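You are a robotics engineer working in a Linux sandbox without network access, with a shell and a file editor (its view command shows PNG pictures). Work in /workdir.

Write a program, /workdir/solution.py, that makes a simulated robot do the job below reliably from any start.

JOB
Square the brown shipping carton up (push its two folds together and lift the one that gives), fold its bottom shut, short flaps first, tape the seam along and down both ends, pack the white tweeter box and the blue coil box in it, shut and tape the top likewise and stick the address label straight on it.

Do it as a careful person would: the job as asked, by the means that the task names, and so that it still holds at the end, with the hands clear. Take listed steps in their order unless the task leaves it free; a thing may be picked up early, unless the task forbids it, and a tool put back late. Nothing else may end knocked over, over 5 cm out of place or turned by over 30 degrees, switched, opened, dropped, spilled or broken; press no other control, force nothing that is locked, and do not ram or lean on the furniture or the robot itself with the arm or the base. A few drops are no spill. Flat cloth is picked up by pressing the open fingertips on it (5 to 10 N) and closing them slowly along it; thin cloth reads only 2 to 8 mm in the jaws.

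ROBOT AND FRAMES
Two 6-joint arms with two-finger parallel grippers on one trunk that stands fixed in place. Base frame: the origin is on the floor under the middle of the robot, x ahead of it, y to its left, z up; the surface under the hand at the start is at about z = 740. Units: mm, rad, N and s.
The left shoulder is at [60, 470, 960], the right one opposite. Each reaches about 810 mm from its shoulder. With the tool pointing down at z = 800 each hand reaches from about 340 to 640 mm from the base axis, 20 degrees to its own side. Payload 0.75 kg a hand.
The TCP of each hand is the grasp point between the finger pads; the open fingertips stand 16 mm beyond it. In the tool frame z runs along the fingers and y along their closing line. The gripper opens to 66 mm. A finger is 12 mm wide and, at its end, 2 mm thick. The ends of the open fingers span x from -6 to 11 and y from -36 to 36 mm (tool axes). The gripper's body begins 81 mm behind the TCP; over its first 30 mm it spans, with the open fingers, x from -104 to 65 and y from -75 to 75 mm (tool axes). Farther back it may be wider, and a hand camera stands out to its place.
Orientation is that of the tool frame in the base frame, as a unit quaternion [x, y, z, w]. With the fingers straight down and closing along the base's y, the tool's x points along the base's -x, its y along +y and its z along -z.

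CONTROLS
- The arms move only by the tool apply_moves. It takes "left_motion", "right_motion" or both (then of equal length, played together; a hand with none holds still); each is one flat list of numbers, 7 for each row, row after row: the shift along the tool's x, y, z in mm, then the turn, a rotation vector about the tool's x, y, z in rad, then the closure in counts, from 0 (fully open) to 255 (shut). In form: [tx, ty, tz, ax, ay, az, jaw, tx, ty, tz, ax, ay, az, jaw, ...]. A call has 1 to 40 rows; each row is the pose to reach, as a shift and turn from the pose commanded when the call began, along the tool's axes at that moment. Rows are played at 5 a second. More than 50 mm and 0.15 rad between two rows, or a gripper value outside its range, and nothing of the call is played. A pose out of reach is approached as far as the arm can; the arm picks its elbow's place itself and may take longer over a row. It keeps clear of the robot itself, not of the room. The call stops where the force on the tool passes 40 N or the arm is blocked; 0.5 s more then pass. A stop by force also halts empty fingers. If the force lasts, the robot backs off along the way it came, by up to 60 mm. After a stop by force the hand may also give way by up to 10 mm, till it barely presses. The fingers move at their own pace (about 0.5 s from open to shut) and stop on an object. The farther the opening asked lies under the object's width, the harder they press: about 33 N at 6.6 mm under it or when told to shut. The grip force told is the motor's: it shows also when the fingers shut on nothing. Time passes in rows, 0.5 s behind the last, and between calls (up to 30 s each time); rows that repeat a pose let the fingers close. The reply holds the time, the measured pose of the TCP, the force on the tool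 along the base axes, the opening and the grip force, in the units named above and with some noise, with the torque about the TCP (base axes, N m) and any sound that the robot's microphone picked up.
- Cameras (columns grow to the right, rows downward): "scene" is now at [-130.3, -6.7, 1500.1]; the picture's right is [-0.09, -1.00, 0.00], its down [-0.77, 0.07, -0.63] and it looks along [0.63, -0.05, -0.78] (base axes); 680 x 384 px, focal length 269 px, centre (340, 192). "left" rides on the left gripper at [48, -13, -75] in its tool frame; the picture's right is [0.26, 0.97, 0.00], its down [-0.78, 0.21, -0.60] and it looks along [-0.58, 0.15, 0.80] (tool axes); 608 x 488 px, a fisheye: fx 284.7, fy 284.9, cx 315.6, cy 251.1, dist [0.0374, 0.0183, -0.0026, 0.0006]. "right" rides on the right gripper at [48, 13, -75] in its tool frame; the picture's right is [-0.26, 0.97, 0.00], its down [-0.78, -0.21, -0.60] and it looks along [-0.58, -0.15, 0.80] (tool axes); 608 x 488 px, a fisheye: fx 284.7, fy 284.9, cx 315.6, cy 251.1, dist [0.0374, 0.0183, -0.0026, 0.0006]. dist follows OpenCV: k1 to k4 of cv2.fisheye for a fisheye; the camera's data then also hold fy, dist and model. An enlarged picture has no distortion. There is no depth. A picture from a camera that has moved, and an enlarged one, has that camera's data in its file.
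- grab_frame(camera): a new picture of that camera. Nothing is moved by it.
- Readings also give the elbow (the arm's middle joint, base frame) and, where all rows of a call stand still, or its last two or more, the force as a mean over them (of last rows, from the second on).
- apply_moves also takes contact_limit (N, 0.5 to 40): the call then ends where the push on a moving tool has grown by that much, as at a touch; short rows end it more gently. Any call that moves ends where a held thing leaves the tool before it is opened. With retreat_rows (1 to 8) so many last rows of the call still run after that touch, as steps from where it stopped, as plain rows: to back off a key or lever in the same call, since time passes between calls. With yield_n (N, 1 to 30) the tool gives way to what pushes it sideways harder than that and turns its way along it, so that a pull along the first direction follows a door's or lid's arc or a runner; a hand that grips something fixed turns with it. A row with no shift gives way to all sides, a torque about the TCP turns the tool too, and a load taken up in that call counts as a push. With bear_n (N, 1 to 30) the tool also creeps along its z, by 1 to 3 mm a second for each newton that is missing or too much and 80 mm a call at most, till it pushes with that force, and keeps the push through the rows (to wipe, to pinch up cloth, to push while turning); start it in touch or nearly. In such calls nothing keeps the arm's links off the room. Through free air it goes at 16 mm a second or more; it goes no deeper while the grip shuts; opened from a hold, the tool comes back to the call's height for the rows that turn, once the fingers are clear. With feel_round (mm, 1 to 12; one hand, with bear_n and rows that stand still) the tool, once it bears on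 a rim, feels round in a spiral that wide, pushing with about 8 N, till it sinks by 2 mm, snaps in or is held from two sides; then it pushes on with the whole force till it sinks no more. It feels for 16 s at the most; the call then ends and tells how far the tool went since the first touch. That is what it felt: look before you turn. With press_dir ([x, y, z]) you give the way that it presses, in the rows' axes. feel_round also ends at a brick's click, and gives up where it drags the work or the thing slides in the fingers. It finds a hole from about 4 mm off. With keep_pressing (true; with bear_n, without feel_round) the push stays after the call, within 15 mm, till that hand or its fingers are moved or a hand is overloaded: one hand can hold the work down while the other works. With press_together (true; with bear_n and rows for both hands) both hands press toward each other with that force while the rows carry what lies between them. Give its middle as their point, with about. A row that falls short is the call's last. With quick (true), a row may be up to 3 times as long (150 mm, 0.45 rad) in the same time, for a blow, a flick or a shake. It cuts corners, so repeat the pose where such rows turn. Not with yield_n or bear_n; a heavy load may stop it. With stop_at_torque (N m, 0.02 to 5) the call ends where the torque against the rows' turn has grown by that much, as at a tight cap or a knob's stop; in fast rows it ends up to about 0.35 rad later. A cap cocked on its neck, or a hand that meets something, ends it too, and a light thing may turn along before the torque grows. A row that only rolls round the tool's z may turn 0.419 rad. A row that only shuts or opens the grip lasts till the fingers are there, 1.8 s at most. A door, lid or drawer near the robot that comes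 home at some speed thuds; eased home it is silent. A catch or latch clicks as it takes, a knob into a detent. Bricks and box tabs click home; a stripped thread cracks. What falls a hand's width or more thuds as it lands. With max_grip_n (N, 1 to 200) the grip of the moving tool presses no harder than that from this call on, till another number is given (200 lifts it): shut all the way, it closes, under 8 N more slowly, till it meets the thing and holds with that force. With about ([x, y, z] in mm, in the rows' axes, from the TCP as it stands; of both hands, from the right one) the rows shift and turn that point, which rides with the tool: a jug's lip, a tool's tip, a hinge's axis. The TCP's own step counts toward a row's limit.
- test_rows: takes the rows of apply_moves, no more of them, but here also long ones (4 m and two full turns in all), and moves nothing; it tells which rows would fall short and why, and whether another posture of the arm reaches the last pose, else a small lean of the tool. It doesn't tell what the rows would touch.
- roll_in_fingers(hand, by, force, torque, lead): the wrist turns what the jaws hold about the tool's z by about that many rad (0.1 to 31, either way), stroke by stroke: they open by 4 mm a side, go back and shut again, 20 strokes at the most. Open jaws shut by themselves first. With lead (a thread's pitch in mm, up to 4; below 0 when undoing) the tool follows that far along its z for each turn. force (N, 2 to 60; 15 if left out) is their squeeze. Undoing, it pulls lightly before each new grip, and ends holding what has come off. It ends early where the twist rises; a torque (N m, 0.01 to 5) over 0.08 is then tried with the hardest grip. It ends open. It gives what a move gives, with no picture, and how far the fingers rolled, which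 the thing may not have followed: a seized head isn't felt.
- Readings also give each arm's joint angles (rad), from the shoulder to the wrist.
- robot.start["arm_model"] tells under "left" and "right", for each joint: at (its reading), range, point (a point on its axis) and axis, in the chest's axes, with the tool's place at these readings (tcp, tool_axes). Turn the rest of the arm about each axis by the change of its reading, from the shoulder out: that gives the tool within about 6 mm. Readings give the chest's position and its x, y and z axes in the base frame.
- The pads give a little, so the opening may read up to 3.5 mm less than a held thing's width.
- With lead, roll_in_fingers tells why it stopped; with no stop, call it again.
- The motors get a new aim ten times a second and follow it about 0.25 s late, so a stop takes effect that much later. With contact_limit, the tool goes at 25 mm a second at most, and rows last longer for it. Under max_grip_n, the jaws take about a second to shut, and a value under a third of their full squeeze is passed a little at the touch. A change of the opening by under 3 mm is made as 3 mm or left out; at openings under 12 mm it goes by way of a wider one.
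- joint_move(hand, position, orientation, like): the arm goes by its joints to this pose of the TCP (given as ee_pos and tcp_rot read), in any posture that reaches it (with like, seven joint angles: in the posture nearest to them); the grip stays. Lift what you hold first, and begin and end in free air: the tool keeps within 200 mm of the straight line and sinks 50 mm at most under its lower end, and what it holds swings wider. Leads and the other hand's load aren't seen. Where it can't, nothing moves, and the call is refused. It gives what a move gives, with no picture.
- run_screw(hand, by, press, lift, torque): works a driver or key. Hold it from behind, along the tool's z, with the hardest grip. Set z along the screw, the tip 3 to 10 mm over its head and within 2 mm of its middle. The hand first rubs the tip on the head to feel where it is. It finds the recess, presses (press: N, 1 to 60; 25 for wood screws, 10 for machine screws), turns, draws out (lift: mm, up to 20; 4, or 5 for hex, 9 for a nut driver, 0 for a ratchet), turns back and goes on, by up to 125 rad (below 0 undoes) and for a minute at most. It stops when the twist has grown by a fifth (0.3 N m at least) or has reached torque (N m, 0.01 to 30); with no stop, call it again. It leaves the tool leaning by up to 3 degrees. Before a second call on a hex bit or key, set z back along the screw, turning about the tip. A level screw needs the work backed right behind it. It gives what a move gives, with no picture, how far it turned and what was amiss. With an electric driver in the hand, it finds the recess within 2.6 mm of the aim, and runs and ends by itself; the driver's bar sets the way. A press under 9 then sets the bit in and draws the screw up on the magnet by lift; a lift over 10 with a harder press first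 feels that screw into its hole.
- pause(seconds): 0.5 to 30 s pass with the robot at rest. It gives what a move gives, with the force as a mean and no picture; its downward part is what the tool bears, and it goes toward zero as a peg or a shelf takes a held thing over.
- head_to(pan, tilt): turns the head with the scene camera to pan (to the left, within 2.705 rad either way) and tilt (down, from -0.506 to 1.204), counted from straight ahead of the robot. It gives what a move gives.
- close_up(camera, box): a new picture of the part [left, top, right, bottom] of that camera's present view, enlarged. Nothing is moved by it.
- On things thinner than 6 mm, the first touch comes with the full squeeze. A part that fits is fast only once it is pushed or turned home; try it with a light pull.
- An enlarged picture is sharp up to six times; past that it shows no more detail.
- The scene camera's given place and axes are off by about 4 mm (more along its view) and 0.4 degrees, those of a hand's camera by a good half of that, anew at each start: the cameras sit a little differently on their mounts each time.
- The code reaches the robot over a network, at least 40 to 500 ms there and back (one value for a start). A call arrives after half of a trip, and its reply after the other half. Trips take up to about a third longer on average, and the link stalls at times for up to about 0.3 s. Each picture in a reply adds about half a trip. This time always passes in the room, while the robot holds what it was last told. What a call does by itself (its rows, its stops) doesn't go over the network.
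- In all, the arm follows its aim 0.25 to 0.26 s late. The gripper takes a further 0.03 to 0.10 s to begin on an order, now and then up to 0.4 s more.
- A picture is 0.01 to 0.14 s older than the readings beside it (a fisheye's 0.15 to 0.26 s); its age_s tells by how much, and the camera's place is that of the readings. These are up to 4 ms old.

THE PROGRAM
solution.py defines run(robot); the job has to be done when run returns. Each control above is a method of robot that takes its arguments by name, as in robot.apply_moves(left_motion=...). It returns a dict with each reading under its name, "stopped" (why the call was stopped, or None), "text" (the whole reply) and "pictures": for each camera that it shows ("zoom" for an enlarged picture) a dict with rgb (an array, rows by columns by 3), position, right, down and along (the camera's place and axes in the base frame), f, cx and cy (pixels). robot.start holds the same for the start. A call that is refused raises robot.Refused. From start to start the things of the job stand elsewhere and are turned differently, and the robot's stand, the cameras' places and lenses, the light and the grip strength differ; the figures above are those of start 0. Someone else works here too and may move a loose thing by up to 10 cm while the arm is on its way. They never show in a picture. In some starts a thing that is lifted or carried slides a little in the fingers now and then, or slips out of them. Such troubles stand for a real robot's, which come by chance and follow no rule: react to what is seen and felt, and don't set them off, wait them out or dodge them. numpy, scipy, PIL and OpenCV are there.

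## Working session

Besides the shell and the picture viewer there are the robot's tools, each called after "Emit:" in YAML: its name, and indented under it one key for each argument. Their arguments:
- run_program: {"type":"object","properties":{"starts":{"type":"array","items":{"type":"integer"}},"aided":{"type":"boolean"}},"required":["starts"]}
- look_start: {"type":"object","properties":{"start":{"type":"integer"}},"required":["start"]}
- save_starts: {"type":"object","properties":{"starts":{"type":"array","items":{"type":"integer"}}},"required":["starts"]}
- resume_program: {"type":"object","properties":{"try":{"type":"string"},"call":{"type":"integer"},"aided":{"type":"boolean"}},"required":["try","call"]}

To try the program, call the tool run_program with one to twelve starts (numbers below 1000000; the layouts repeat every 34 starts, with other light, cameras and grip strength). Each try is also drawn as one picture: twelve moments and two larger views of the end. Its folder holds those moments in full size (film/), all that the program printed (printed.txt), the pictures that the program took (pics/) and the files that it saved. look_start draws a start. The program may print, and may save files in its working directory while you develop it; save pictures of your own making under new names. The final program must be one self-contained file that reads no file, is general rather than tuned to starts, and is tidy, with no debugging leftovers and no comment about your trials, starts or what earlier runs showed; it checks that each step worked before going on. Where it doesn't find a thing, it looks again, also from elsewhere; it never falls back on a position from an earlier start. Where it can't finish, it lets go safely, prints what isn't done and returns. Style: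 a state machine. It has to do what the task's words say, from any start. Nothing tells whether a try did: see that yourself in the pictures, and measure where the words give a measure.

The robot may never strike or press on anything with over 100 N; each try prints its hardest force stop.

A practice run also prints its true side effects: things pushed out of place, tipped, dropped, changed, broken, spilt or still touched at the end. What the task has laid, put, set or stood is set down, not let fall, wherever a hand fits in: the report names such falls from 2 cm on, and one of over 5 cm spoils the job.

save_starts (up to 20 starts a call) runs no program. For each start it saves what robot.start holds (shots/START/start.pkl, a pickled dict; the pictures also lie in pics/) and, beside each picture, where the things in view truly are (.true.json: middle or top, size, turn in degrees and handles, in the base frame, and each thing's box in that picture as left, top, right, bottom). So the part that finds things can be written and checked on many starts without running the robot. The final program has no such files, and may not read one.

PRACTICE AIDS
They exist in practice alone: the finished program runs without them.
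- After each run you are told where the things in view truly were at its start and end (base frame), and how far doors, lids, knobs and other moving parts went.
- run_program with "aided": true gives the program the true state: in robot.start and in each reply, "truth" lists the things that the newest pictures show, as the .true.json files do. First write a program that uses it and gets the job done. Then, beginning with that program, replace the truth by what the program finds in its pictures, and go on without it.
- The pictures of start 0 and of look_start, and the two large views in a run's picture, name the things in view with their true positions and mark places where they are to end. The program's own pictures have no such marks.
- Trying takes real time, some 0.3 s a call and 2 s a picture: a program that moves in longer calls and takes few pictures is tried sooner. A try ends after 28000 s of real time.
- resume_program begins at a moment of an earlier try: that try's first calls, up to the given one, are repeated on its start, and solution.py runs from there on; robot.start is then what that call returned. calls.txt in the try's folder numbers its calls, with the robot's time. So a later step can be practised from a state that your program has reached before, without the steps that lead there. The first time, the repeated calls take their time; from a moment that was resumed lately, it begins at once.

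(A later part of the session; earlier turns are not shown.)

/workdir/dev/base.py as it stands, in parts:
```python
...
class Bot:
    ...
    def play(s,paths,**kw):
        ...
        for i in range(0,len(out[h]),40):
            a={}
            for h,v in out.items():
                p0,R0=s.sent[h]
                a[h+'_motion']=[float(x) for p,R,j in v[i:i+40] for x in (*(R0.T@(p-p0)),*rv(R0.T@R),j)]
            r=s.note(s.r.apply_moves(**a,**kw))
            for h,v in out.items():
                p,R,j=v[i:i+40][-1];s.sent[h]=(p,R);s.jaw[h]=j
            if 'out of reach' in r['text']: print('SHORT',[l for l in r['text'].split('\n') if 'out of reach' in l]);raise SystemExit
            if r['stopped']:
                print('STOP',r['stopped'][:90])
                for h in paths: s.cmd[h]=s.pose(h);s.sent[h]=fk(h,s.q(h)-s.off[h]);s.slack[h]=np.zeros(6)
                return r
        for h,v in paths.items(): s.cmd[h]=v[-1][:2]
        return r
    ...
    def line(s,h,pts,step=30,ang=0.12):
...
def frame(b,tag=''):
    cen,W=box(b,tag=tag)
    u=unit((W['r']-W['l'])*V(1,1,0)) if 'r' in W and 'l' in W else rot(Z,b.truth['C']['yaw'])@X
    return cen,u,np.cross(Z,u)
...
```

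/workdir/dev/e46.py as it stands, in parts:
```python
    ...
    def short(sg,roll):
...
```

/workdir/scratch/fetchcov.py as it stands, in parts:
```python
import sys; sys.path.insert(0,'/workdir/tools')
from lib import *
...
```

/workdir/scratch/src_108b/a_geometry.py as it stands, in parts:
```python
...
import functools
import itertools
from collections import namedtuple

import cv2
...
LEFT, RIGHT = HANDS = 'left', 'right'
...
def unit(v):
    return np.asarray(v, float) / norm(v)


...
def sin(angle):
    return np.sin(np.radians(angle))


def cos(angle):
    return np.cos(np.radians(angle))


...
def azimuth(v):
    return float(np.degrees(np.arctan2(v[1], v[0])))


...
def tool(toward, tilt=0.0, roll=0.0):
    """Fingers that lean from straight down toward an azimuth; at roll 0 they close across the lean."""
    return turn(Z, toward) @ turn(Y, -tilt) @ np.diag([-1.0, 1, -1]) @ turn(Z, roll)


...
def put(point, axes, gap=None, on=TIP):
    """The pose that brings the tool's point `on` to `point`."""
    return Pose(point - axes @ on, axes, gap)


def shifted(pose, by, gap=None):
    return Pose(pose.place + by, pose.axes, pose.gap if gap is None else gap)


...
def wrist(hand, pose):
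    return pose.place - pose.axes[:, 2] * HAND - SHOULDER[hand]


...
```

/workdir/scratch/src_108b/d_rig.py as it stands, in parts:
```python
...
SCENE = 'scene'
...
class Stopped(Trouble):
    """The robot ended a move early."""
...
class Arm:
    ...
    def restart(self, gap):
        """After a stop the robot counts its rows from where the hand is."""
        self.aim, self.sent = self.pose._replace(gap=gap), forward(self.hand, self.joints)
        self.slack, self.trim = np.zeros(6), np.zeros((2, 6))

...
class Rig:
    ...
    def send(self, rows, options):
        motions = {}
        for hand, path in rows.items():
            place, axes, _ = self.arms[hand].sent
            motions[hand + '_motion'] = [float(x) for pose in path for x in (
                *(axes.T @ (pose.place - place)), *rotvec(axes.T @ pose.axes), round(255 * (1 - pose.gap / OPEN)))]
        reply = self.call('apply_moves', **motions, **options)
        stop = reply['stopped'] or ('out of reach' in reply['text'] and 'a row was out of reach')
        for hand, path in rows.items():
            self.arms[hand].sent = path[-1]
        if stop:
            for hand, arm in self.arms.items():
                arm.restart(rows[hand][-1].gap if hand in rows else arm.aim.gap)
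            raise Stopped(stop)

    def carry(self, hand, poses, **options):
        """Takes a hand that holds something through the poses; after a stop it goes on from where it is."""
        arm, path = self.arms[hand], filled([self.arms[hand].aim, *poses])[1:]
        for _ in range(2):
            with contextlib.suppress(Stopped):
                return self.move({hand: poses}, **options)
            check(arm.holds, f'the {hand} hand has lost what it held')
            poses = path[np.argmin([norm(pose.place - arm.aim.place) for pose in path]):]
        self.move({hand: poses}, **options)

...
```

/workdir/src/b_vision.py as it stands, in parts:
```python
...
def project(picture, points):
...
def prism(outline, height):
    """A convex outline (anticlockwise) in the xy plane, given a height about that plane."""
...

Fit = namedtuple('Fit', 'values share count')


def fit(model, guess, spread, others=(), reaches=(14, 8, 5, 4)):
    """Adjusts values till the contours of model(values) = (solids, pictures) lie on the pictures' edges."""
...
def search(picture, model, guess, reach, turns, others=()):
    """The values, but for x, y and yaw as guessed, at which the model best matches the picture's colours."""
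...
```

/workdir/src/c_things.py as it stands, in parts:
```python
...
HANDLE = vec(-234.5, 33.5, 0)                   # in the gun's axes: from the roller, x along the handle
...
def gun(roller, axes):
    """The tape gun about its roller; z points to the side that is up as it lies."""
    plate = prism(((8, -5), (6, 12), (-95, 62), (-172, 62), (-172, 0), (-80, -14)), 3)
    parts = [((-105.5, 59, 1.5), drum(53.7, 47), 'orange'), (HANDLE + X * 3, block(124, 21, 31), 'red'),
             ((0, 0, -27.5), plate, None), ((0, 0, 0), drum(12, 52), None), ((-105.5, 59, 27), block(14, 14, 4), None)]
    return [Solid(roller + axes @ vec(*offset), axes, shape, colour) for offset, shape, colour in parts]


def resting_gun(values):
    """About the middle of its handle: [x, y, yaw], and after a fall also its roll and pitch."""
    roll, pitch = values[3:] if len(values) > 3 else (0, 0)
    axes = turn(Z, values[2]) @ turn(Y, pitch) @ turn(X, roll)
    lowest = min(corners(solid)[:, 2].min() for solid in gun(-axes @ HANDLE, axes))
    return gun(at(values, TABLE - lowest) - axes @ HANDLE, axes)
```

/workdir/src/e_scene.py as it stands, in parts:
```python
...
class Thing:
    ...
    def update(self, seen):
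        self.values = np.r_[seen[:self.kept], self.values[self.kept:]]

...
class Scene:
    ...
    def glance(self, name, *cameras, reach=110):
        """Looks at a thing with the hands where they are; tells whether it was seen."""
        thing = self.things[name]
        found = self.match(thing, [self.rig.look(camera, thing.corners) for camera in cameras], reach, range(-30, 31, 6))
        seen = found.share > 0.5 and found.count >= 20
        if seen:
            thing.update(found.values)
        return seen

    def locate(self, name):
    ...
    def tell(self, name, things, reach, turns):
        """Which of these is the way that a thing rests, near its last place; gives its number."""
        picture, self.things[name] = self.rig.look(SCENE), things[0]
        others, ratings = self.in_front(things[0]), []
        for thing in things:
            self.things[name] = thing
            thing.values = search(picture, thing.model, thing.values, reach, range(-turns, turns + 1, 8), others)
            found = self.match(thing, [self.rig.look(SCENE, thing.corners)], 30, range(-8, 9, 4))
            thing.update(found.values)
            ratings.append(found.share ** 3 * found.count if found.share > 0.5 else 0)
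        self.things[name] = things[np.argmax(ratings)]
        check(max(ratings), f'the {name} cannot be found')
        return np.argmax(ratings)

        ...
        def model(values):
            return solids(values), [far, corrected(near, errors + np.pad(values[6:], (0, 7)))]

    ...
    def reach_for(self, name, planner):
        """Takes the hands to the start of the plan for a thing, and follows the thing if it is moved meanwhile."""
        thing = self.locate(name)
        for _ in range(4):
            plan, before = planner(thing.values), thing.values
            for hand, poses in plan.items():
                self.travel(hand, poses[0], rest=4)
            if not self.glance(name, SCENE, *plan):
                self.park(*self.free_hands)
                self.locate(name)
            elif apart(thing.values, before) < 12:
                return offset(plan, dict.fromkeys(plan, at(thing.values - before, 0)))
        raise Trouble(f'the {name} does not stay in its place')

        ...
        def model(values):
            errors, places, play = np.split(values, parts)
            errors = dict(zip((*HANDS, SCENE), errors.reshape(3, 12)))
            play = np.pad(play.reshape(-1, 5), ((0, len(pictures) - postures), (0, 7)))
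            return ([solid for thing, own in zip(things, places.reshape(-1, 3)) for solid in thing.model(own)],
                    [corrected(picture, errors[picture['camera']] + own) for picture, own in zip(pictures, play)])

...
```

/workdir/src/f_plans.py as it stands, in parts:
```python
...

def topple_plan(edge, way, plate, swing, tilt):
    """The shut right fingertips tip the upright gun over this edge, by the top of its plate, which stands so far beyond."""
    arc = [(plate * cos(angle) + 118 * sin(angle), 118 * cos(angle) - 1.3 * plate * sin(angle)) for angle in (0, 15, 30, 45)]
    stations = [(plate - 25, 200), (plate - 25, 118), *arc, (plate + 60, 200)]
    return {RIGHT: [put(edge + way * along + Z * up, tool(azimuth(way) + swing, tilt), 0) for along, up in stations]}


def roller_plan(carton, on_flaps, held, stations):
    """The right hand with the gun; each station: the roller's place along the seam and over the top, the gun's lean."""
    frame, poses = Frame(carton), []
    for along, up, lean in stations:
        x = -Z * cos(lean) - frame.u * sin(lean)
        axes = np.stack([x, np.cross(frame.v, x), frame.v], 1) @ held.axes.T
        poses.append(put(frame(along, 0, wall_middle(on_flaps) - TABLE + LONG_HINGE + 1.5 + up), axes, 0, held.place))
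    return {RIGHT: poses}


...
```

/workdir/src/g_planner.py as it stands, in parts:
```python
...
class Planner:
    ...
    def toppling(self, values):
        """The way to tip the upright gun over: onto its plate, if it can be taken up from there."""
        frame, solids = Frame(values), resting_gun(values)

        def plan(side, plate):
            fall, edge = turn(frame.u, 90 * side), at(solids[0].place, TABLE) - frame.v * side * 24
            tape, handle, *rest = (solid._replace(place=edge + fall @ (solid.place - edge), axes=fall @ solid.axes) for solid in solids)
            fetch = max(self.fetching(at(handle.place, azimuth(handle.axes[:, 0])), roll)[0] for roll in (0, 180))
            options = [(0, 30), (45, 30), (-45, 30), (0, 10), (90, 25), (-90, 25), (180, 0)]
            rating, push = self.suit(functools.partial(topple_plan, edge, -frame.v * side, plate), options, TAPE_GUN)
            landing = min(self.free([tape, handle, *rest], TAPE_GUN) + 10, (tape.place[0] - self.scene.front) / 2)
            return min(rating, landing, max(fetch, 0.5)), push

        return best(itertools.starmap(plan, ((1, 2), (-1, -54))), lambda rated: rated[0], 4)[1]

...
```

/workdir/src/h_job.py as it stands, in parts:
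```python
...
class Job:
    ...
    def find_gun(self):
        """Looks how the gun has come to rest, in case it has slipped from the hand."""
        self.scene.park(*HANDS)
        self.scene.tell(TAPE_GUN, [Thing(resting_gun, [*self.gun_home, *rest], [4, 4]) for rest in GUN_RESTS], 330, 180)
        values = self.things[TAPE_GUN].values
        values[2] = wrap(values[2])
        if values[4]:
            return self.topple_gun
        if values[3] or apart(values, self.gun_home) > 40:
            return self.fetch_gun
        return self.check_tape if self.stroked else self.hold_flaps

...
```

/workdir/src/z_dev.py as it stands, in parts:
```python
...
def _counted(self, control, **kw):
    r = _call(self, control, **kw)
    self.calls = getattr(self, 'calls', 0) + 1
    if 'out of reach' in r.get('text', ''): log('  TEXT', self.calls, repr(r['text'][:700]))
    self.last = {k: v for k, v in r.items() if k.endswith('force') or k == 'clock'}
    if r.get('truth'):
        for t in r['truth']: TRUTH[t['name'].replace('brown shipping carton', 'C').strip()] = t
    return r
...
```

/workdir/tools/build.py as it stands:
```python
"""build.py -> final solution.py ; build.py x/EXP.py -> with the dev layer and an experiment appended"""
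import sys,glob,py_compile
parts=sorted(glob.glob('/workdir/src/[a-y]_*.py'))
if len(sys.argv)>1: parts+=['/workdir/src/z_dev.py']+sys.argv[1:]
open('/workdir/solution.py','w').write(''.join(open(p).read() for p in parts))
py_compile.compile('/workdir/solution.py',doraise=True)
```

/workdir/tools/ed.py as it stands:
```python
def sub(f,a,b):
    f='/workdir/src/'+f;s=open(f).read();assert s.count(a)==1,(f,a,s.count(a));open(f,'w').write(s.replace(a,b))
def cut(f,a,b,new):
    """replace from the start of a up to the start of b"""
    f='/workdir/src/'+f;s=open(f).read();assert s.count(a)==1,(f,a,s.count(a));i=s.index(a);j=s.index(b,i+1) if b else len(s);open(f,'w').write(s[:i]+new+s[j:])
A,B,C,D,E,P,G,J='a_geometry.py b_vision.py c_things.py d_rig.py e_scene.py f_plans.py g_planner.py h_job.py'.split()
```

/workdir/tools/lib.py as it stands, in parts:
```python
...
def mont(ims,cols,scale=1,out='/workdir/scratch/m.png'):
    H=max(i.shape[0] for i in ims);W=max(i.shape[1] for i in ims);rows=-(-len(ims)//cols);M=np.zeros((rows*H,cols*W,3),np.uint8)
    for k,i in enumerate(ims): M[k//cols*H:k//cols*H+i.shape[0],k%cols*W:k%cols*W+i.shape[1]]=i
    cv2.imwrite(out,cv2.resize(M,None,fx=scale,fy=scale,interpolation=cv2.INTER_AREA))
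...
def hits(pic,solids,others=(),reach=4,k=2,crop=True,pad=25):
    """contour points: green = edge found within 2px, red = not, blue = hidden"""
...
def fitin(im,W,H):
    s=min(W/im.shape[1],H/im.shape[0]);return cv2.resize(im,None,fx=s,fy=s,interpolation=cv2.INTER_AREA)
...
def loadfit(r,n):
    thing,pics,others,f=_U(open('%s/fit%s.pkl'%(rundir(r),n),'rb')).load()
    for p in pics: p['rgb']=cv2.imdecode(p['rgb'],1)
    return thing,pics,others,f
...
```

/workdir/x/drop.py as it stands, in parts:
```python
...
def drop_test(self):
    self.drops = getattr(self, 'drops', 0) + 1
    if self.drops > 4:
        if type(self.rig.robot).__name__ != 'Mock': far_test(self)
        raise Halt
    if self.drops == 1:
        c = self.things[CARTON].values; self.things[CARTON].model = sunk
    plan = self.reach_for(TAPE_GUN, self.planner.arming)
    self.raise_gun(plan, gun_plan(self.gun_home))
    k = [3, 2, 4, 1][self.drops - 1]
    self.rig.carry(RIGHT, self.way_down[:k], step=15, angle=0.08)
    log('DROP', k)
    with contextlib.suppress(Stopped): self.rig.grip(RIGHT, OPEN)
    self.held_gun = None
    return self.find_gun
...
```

```bash
cd /workdir; for s in 29 30 23 26; do echo == $s; awk '/DROP/{p=1} p' runs/110_start$s/log.txt | awk '/STATE topple/{t=1} /STATE find/{t=0} /TELL|DROP|TEXT|  !/ || (t && /  m /)' | cut -c1-130 | sed 's/ lag.*//; s/  m [0-9]* r//; s/true//' | awk '/^ [0-9]/{printf "%s", $0; next} {printf "\n%s", $0}' | cut -c1-150; echo; done
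```

```text
== 29

DROP 3
TELL 438,-604,-20,180,0  [[430.0, -608.0, 761.0]] -20.0 176
TELL 377,-667,37,0,0  [[371.0, -671.0, 768.0]] 37.0 2
TELL 368,-669,-6,0,0  [[359.0, -672.0, 769.0]] -7.0 0
DROP 2
TELL 308,-726,3,-90,-21  [[295.0, -730.0, 772.0]] 4.0 90 436,-716,939 439,-717,858 437,-720,857 436,-722,858 438,-807,941
TELL 308,-726,3,-90,-21  [[295.0, -730.0, 772.0]] 4.0 90 436,-719,939 436,-718,858 437,-719,857 437,-720,857 435,-722,857 437,-805,939
TELL 308,-727,3,-90,-21  [[295.0, -730.0, 772.0]] 4.0 90 437,-719,943 437,-718,856 437,-719,857 436,-720,859 437,-721,860 439,-805,938
TELL 309,-728,3,-90,-21  [[295.0, -730.0, 772.0]] 4.0 90 437,-717,939 436,-715,856 434,-719,855 436,-722,858 436,-722,860 437,-805,940
TELL 306,-801,-6,0,0  [[294.0, -803.0, 769.0]] -6.0 0
TELL 367,-666,-6,0,0  [[358.0, -669.0, 769.0]] -7.0 0
DROP 4
TELL 223,-649,-2,-90,-21  [[217.0, -665.0, 752.0]] 4.0 90 355,-652,943 301,-740,1039 353,-652,943 298,-740,1042 352,-649,943 301,-740,1041 353,-653,94
TELL 221,-648,-2,-90,-21  [[217.0, -665.0, 752.0]] 4.0 90 353,-654,942 301,-740,1041 350,-652,943 299,-740,1043 351,-652,941 302,-740,1044 352,-651,93
TELL 221,-648,-2,-90,-21  [[217.0, -665.0, 752.0]] 4.0 90 352,-651,940 299,-740,1043 352,-653,940 299,-741,1043 353,-653,940 299,-740,1043 354,-652,94

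== 30

DROP 3
TELL 342,-733,12,-90,-21  [[337.0, -734.0, 772.0]] 10.0 90 469,-704,939 474,-707,858 475,-707,858 474,-706,856 471,-707,856 487,-792,938
TELL 342,-733,12,-90,-21  [[337.0, -734.0, 772.0]] 10.0 90 469,-706,940 475,-706,857 474,-706,856 474,-708,857 473,-708,860 489,-791,940
TELL 342,-733,12,-90,-21  [[337.0, -734.0, 772.0]] 10.0 90 470,-707,939 474,-707,858 474,-706,857 473,-706,855 471,-708,858 487,-790,937
TELL 345,-730,9,-90,-21  [[337.0, -734.0, 772.0]] 10.0 90 472,-708,939 476,-709,858 474,-711,855 476,-712,858 475,-714,859 488,-797,939
TELL 344,-728,8,-90,-21  [[337.0, -734.0, 772.0]] 10.0 90 470,-709,939 474,-709,858 474,-710,856 473,-709,855 474,-711,859 489,-795,942
TELL 342,-733,12,-90,-21  [[337.0, -734.0, 772.0]] 10.0 90 469,-706,939 473,-706,857 474,-705,857 474,-707,857 473,-708,858 489,-792,940
TELL 342,-733,11,-90,-21  [[337.0, -734.0, 772.0]] 10.0 90 468,-708,939 473,-707,857 474,-706,856 474,-707,858 473,-707,857 489,-791,941
TELL 351,-817,8,0,0  [[343.0, -817.0, 769.0]] 6.0 0
TELL 393,-696,5,0,0  [[386.0, -697.0, 769.0]] 3.0 0
DROP 2
TELL 313,-697,0,-90,-21  [[304.0, -701.0, 772.0]] 2.0 90 441,-695,939 444,-695,857 444,-695,857 444,-695,857 444,-696,857 446,-782,942
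TELL 313,-697,0,-90,-21  [[304.0, -701.0, 772.0]] 2.0 90 441,-696,939 444,-698,859 441,-702,855 443,-703,857 444,-704,863 444,-786,941
TELL 313,-697,0,-90,-21  [[304.0, -701.0, 772.0]] 2.0 90 444,-696,941 444,-699,858 445,-701,858 444,-702,858 443,-787,942
TELL 313,-697,0,-90,-21  [[304.0, -701.0, 772.0]] 2.0 90 440,-696,939 447,-698,859 444,-701,858 442,-702,856 442,-703,856 442,-788,940
TELL 313,-697,0,-90,-21  [[304.0, -701.0, 772.0]] 2.0 90 442,-696,940 446,-699,859 444,-701,857 444,-701,855 445,-702,859 443,-788,940
TELL 313,-697,0,-90,-21  [[304.0, -701.0, 772.0]] 2.0 90 441,-696,939 447,-698,859 444,-701,857 443,-701,860 443,-702,858 444,-788,938
TELL 313,-697,0,-90,-21  [[304.0, -701.0, 772.0]] 2.0 90 442,-697,940 446,-698,858 444,-701,858 443,-786,940
TELL 313,-697,0,-90,-21  [[304.0, -701.0, 772.0]] 2.0 90 444,-697,941 445,-697,858 443,-701,857 443,-700,856 442,-700,856 444,-787,941
TELL 313,-697,0,-90,-21  [[304.0, -701.0, 772.0]] 2.0 90 441,-697,940 446,-698,859 443,-700,857 443,-701,855 442,-703,859 443,-784,939
TELL 313,-697,0,-90,-21  [[304.0, -701.0, 772.0]] 2.0 90 443,-696,939 446,-697,859 443,-700,856 444,-702,860 443,-702,858 443,-784,938
TELL 313,-697,0,-90,-21  [[304.0, -701.0, 772.0]] 2.0 90 441,-696,940 446,-699,858 444,-700,856 443,-702,855 444,-702,859 443,-787,940
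TELL 313,-697,0,-90,-21  [[304.0, -701.0, 772.0]] 2.0 90 443,-695,940 445,-698,858 443,-701,856 443,-702,858 441,-787,941
TELL 313,-697,0,-90,-21  [[304.0, -701.0, 772.0]] 2.0 90 441,-696,941 445,-696,859 443,-695,857 444,-692,856 444,-694,856 445,-783,942
TELL 302,-772,-7,0,0  [[294.0, -771.0, 769.0]] -8.0 0
TELL 389,-696,4,0,0  [[382.0, -697.0, 769.0]] 3.0 0
DROP 4
TELL 257,-620,-176,-90,-21  [[239.0, -633.0, 764.0]] 31.0 174
  m 487 l 315,-51,1014
  m 489 l 240,230,1024
TELL 255,-620,-175,-90,-21  [[239.0, -633.0, 764.0]] 31.0 174
  m 502 l 316,-50,1013
  m 504 l 238,228,1024 389,-395,1054 301,-739,1040
TELL 255,-620,-175,-90,-21  [[239.0, -633.0, 764.0]] 31.0 174
  m 522 l 318,-51,1014
  m 524 l 240,230,1024 390,-396,1052 301,-742,1041

== 23

DROP 3
TELL 365,-649,13,180,0  [[368.0, -648.0, 761.0]] 14.0 176
TELL 383,-707,11,0,0  [[387.0, -707.0, 769.0]] 11.0 0
DROP 2
TELL 338,-794,25,-90,-21  [[342.0, -793.0, 772.0]] 25.0 90 455,-736,941 460,-738,860 460,-736,857 458,-737,856 457,-740,858 492,-815,940
TELL 359,-844,12,0,0  [[364.0, -842.0, 769.0]] 12.0 0
TELL 390,-704,10,0,0  [[393.0, -704.0, 769.0]] 10.0 0
DROP 4
TELL 266,-722,18,-90,-21  [[269.0, -724.0, 772.0]] 21.0 90 387,-679,942 392,-680,860 390,-681,857 390,-682,857 417,-762,939
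TELL 280,-807,13,0,0  [[284.0, -806.0, 769.0]] 13.0 0
TELL 395,-704,11,0,0  [[398.0, -702.0, 769.0]] 10.0 0
DROP 1
TELL 425,-423,-57,180,0  [[419.0, -415.0, 774.0]] -56.0 178
  ! 256 stopped in row 12 (right hand): the held thing left the tool; the commanded pose is now the measured one
TELL 429,-387,-65,180,0  [[421.0, -376.0, 774.0]] -63.0 177
  ! 282 stopped in row 6 (right hand): the force on the tool passed its limit at 40 N (the readings are from after the
  TEXT 284 'clock: 584.7\nleft_ee_pos: [250.3, 228.7, 1030.3]\nleft_tcp_rot: [0.43, 0.902, 0.037, 0.007]\nleft_ft_force: [-1.8, 2.
  ! 284 a row was out of reach
TELL 388,-713,11,0,0  [[391.0, -712.0, 769.0]] 11.0 0

== 26

DROP 3
TELL 338,-767,17,-90,-21  [[335.0, -769.0, 772.0]] 16.0 90 461,-727,937 466,-729,857 466,-730,857 489,-813,941
TELL 349,-823,6,0,0  [[346.0, -825.0, 769.0]] 5.0 0
TELL 393,-701,-0,0,0  [[390.0, -703.0, 769.0]] -1.0 0
DROP 2
TELL 318,-774,15,-90,-21  [[316.0, -776.0, 772.0]] 14.0 90 443,-738,939 447,-741,858 448,-741,857 448,-742,856 449,-742,860 469,-825,940
TELL 324,-827,3,0,0  [[320.0, -829.0, 769.0]] 3.0 0
TELL 393,-701,-0,0,0  [[390.0, -703.0, 769.0]] -1.0 0
DROP 4
TELL 254,-601,19,180,0  [[243.0, -601.0, 764.0]] 24.0 173
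TELL 382,-704,1,0,0  [[379.0, -706.0, 769.0]] 0.0 0
DROP 1
TELL 488,-416,-83,180,0  [[478.0, -411.0, 779.0]] -81.0 176
TELL 398,-710,-181,180,0  [[399.0, -712.0, 761.0]] 178.0 175
TELL 386,-705,-0,0,0  [[383.0, -707.0, 769.0]] -1.0 0
```

```bash
cd /workdir; python3 - <<'E'
import sys; sys.path.insert(0,'/workdir/tools')
from lib import *
# rectified views of the plate in the gun's axes
ims=[]
for r,n,rest in (('109_start20',80,(180,0)),('109_start21',95,(180,0)),('109_start23',86,(-90,-20.6))):
    thing,pics,others,f=loadfit(r,n)
    g=fit(lambda v:(resting_gun(v),pics),[*f.values[:3],*rest],[12,12,6,4,4],others)
    S=resting_gun(g.values); A=S[0].axes; o=S[3].place
    xs=np.arange(-310,50,0.5); ys=np.arange(-50,130,0.5)
    P=np.stack(np.meshgrid(xs,ys,[-29.0 if rest[0]==180 else -26.0]),-1).reshape(-1,3)
    px=project(pics[0],o+P@A.T).reshape(len(ys),len(xs),2).astype(np.float32)-0.5
    im=cv2.remap(np.ascontiguousarray(pics[0]['rgb'][:,:,::-1]),px[...,0],px[...,1],cv2.INTER_CUBIC)
    for x in range(-300,50,50): cv2.line(im,((x+310)*2,0),((x+310)*2,8),(0,255,0)); cv2.putText(im,str(x),((x+310)*2-12,20),0,0.4,(0,255,0))
    for y in range(-40,130,20): cv2.line(im,(0,(y+50)*2),(8,(y+50)*2),(0,255,0)); cv2.putText(im,str(y),(10,(y+50)*2+4),0,0.4,(0,255,0))
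    pl=np.array(((8, -5), (6, 12), (-95, 62), (-172, 62), (-172, 0), (-80, -14)))
    cv2.polylines(im,[((pl+[310,50])*2).astype(np.int32)],True,(255,255,0))
    ims.append(im)
mont(ims,2)
E
```

```text
(no output)
```

View /workdir/scratch/m.png

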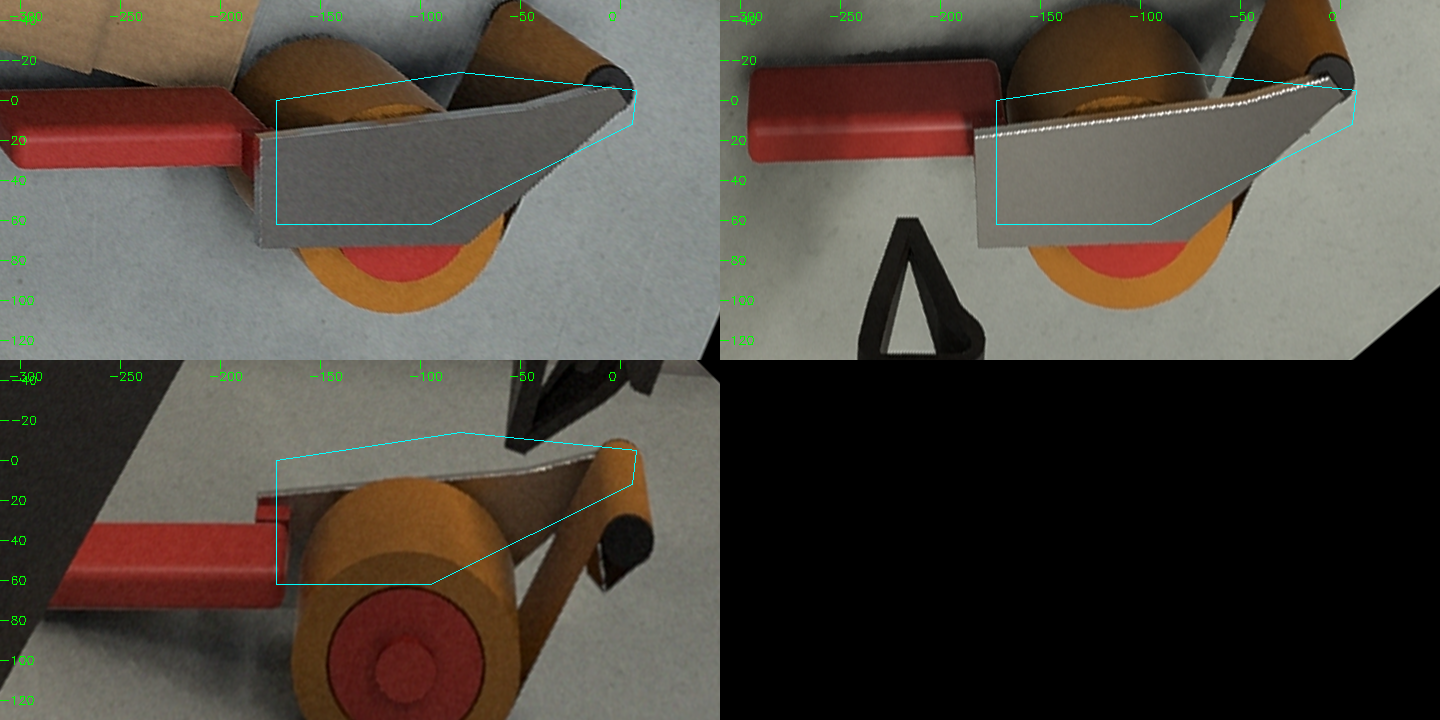

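```bash
cd /workdir; grep -A7 "STATE find_gun 475" runs/110_start30/log.txt | cut -c1-100;  grep -A14 "STATE find_gun 243" runs/110_start29/log.txt | cut -c1-100; python3 - <<'E'
import sys; sys.path.insert(0,'/workdir/tools')
from lib import *
import glob
ims=[]
for r,ns in (('110_start30',(479,480,481)),('110_start29',(249,254))):
  for n in ns:
    try: thing,pics,others,f=loadfit(r,n)
    except Exception as e: print(n,e); continue
    for p in pics: ims.append(fitin(hits(p,thing.model(f.values),others,pad=90),500,380))
mont(ims,3)
E
```

```text
STATE find_gun 475 t=1062
  m 476 r 298,-743,1043 lag -2,-3,-1 g66 F2,0,-7
  see 478 tape g 244,-629,8,1,0 0.28/14 
  see 479 tape g 245,-625,27,181,0 0.81/25 
  see 480 tape g 257,-620,-176,-90,-21 0.90/18 
  see 481 tape g 148,-475,-73,-90,49 0.00/0 
TELL 257,-620,-176,-90,-21 true [[239.0, -633.0, 764.0]] 31.0 174
STATE topple_gun 482 t=0
STATE find_gun 243 t=520
  m 244 r 300,-741,1046 lag 0,-1,2 g66 F0,1,-8
  see 246 tape g 242,-657,-19,-1,1 0.47/24 
  see 247 tape g 233,-662,4,179,-1 0.31/11 
  see 248 tape g 223,-649,-2,-89,-21 0.69/33 
  see 249 tape g 180,-537,-73,-90,50 0.45/15 
TELL 223,-649,-2,-90,-21 true [[217.0, -665.0, 752.0]] 4.0 90
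STATE topple_gun 250 t=0
  see 251 tape g 223,-649,-2,-89,-21 0.67/31 
  m 252 r 355,-652,943 lag 2,1,3 g0 F7,-0,-0
  see 254 tape g 223,-656,-1,-86,-21 0.37/44 
  m 255 r 301,-740,1039 lag 1,-0,-5 g0 F-7,10,-8
  see 256 tape g 223,-649,-2,-89,-21 0.64/30 
  m 257 r 353,-652,943 lag 0,1,3 g0 F11,-4,0
  see 259 tape g 223,-662,-2,-90,-22 0.15/18 
```

View /workdir/scratch/m.png

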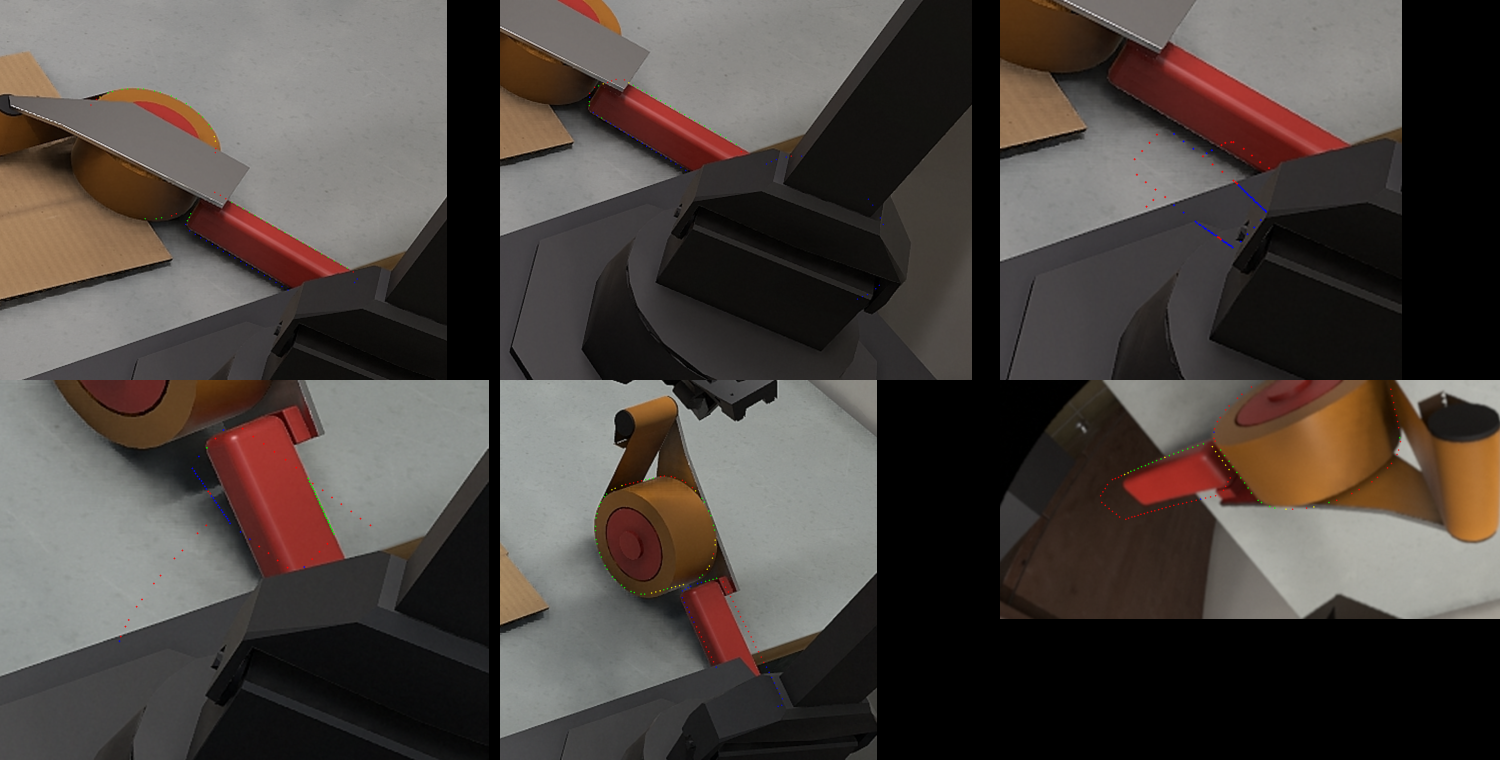

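```bash
cd /workdir/tools; python3 - <<'E'
from ed import *
sub(C,"prism(((8, -5), (6, 12), (-95, 62), (-172, 62), (-172, 0), (-80, -14)), 3)","prism(((6, 2), (-75, 72), (-180, 72), (-180, 18), (-5, -6)), 3)")
sub(C,"for solid in gun(-axes @ HANDLE, axes))","for solid in gun(-axes @ HANDLE, axes) if solid.colour != 'red')")
cut(P,'def topple_plan','def roller_plan','''def topple_plan(edge, way, swing, tilt):
    """The shut right fingertips tip the upright gun over this edge; they rise along its side as they push."""
    arc = [(88 * sin(angle) - 50 * cos(angle), 88 * cos(angle) + 65 * sin(angle)) for angle in (0, 15, 30, 45)]
    return {RIGHT: [put(edge + way * along + Z * up, tool(azimuth(way) + swing, tilt), 0)
                    for along, up in ((-80, 200), (-80, 80), *arc, (15, 200))]}


''')
sub(G,"def plan(side, plate):","def plan(side):")
sub(G,"-frame.v * side, plate)","-frame.v * side)")
sub(G,"itertools.starmap(plan, ((1, 2), (-1, -54)))","map(plan, (1, -1))")
sub(G,"[(0, 30), (45, 30), (-45, 30), (0, 10), (90, 25), (-90, 25), (180, 0)]","[(0, 35), (35, 40), (-35, 40), (0, 20), (70, 35), (-70, 35), (0, 0), (180, 0)]")
sub(J,"[*self.gun_home, *rest], [4, 4])","[*self.gun_home, *rest], [4, 8])")
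sub(E,"found.share ** 3 * found.count if found.share > 0.5 else 0","found.share ** 2 * found.count * found.sure")
sub(E,'''        seen = found.share > 0.5 and found.count >= 20
        if seen:
            thing.update(found.values)
        return seen
''','''        if found.sure:
            thing.update(found.values)
        return found.sure
''')
sub(B,"Fit = namedtuple('Fit', 'values share count')\n",'''class Fit(namedtuple('Fit', 'values share count')):
    """Fitted values, with the share and the count of the contour points that lie on edges."""

    @property
    def sure(self):
        return self.share > 0.5 and self.count >= 20
''')
sub(E,"            if not self.glance(name, SCENE, *plan):\n","            if not (self.glance(name, SCENE, *plan) or self.glance(name, SCENE)):\n")
cut(D,"        stop = reply['stopped'] or","    def carry(",'''        short = re.search(r'(\\w+) hand out of reach.*?row (\\d+).*?short by ([\\d.]+) mm', reply['text'])
        for hand, arm in self.arms.items():
            if reply['stopped'] or short and hand in rows:
                arm.restart(rows[hand][-1].gap if hand in rows else arm.aim.gap)
        if reply['stopped']:
            raise Stopped(reply['stopped'])
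        for hand, path in rows.items():
            self.arms[hand].sent = path[int(short[2]) - 1 if short else -1]
        if short:       # the robot counts its next rows from as far as the arm could go
            arm = self.arms[short[1]]
            arm.sent = shifted(arm.sent, -unit(wrist(arm.hand, arm.sent)) * float(short[3]))
            raise Stopped(short[0])

''')
sub(A,"import itertools\n","import itertools\nimport re\n")
sub('z_dev.py',"repr(r['text'][:700])","[l for l in r['text'].split('\\n') if 'out of reach' in l]")
E
cd /workdir; grep -h "TEXT" runs/110_start23/log.txt | grep -o "right hand out of reach.*" | cut -c1-300; python3 scratch/fetchcov.py 1 | awk '{print $(NF-3), $(NF-1)}' | tr '\n' ';'; python3 tools/remeasure.py 108_start7 108_start17 2>&1 | tail -12
```

```text
   LOST 
   [0.61>0.61 tw-0 e-2,-2,-1 d-2,-1,-1] [0.68>0.69 tw-0 e3,-1,3 d-1,1,-0] [0.71>0.71 tw0 e4,-1,3 d3,0,-1] [0.54>0.60 tw-0 e1,-1,3 d-1,2,2] [0.60>0.64 tw-0 e-1,-1,2 d6,-2,-1] 
   [0.60>0.60 tw-0 e-4,-0,-0 d1,-0,0] [0.77>0.74 tw0 e2,-1,2 d14,-3,-2] [0.72>0.73 tw0 e4,-1,2 d19,-4,-1] [0.61>0.64 tw0 e-0,-2,2 d4,-1,0] [0.58>0.58 tw0 e0,-2,2 d2,-1,-1] 
   [0.60>0.59 tw0 e-3,-2,-1 d-1,-1,-1] [0.60>0.59 tw0 e0,-1,4 d-0,0,0] [0.58>0.68 tw0 e0,0,4 d2,-0,-0] [0.61>0.61 tw0 e-2,-1,3 d4,-1,-1] [0.60>0.59 tw0 e-1,-1,3 d2,-1,-1] 
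   [0.58>0.50 tw-0 e-2,-3,0 d-6,4,-4] [0.70>0.73 tw-0 e4,-1,0 d-1,7,-3] [0.59>0.62 tw-0 e4,-2,0 d-11,12,-3] [0.74>0.76 tw0 e1,-1,1 d-1,1,1] [0.65>0.62 tw0 e1,-3,2 d1,-1,-1] 
   [0.55>0.59 tw0 e-3,-0,-0 d1,0,-0] [0.76>0.69 tw-0 e3,-1,1 d17,1,0] [0.57>0.54 tw-0 e4,-1,-1 d27,-4,4] [0.66>0.63 tw0 e1,-2,1 d5,-1,0] [0.60>0.63 tw0 e1,-2,1 d1,-0,-0]
108_start17 
   [0.42>0.49 tw-0 e3,-4,0 d29,-7,3] [0.75>0.76 tw-0 e-0,1,2 d2,1,-1] [0.76>0.83 tw-0 e2,-1,1 d-1,2,1] [0.64>0.67 tw0 e-1,-2,-0 d1,-0,-0] [0.60>0.64 tw0 e-0,-2,1 d5,-2,-2] 
   [0.27>0.47 tw-0 e9,-0,2 d51,11,-0] [0.75>0.74 tw0 e2,-0,0 d8,-0,0] [0.78>0.80 tw0 e-0,1,2 d11,-1,-0] [0.73>0.69 tw0 e-2,-2,2 d-0,2,2] [0.64>0.66 tw0 e-1,-2,1 d1,-0,-0] 
   [0.33>0.48 tw-0 e6,-5,-2 d42,-19,1] [0.71>0.73 tw-0 e2,0,-1 d6,1,-0] [0.74>0.81 tw-0 e2,1,0 d4,0,-1] [0.69>0.62 tw0 e-2,-1,2 d-1,3,3] [0.58>0.58 tw0 e-2,-1,2 d0,1,1] 
   [0.29>0.54 tw-0 e15,-9,-8 d41,-20,-3] [0.76>0.77 tw-0 e1,-1,1 d-4,3,-1] [0.69>0.73 tw-0 e1,1,0 d9,0,-3] [0.76>0.71 tw0 e-2,-3,1 d3,-1,-0] [0.75>0.60 tw0 e-3,-1,2 d0,1,2] 
   [0.44>0.46 tw0 e4,-5,-1 d35,-7,2] [0.66>0.77 tw0 e0,1,1 d-2,1,-0] [0.85>0.85 tw0 e-1,-0,1 d0,1,-0] [0.70>0.69 tw0 e-1,-2,0 d0,0,0] [0.69>0.69 tw0 e-1,-2,-0 d0,-0,-0]awk: cmd. line:1: (FILENAME=- FNR=1) fatal: attempt to access field -3
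```

```bash
cd /workdir/tools; python3 - <<'E'
from ed import *
sub(D,r"row (\d+).*?short by ([\d.]+) mm'",r"row (\d+)(?:.*?short by ([\d.]+) mm)?'")
sub(D,"float(short[3])","float(short[3] or 0)")
E
cd /workdir; python3 scratch/fetchcov.py 1 | awk 'NF>3{print $(NF-3), $(NF-1)}' | tr '\n' ';'; sed -i "/far_test(self)$/d; s/k = \[3, 2, 4, 1\]/k = [2, 4, 3, 5]/" x/drop.py; python3 tools/build.py x/drop.py; python3 -c "import runpy; runpy.run_path('solution.py'); print('ok')"; grep -n "far_test" -A1 x/drop.py
```

```text
20 1;16 -1;15 1;8 1;1 -1;2 -1;11 1;11 -1;9 -1;12 -1;13 -1;22 1;13 -1;7 1;3 -1;18 1;5 -1;13 1;1 1;11 1;0 1;9 1;11 -1;ok
16:def far_test(self):
17-    self.scene.travel(RIGHT, Pose(vec(560, -620, 1000), tool(0, 20), OPEN))
```

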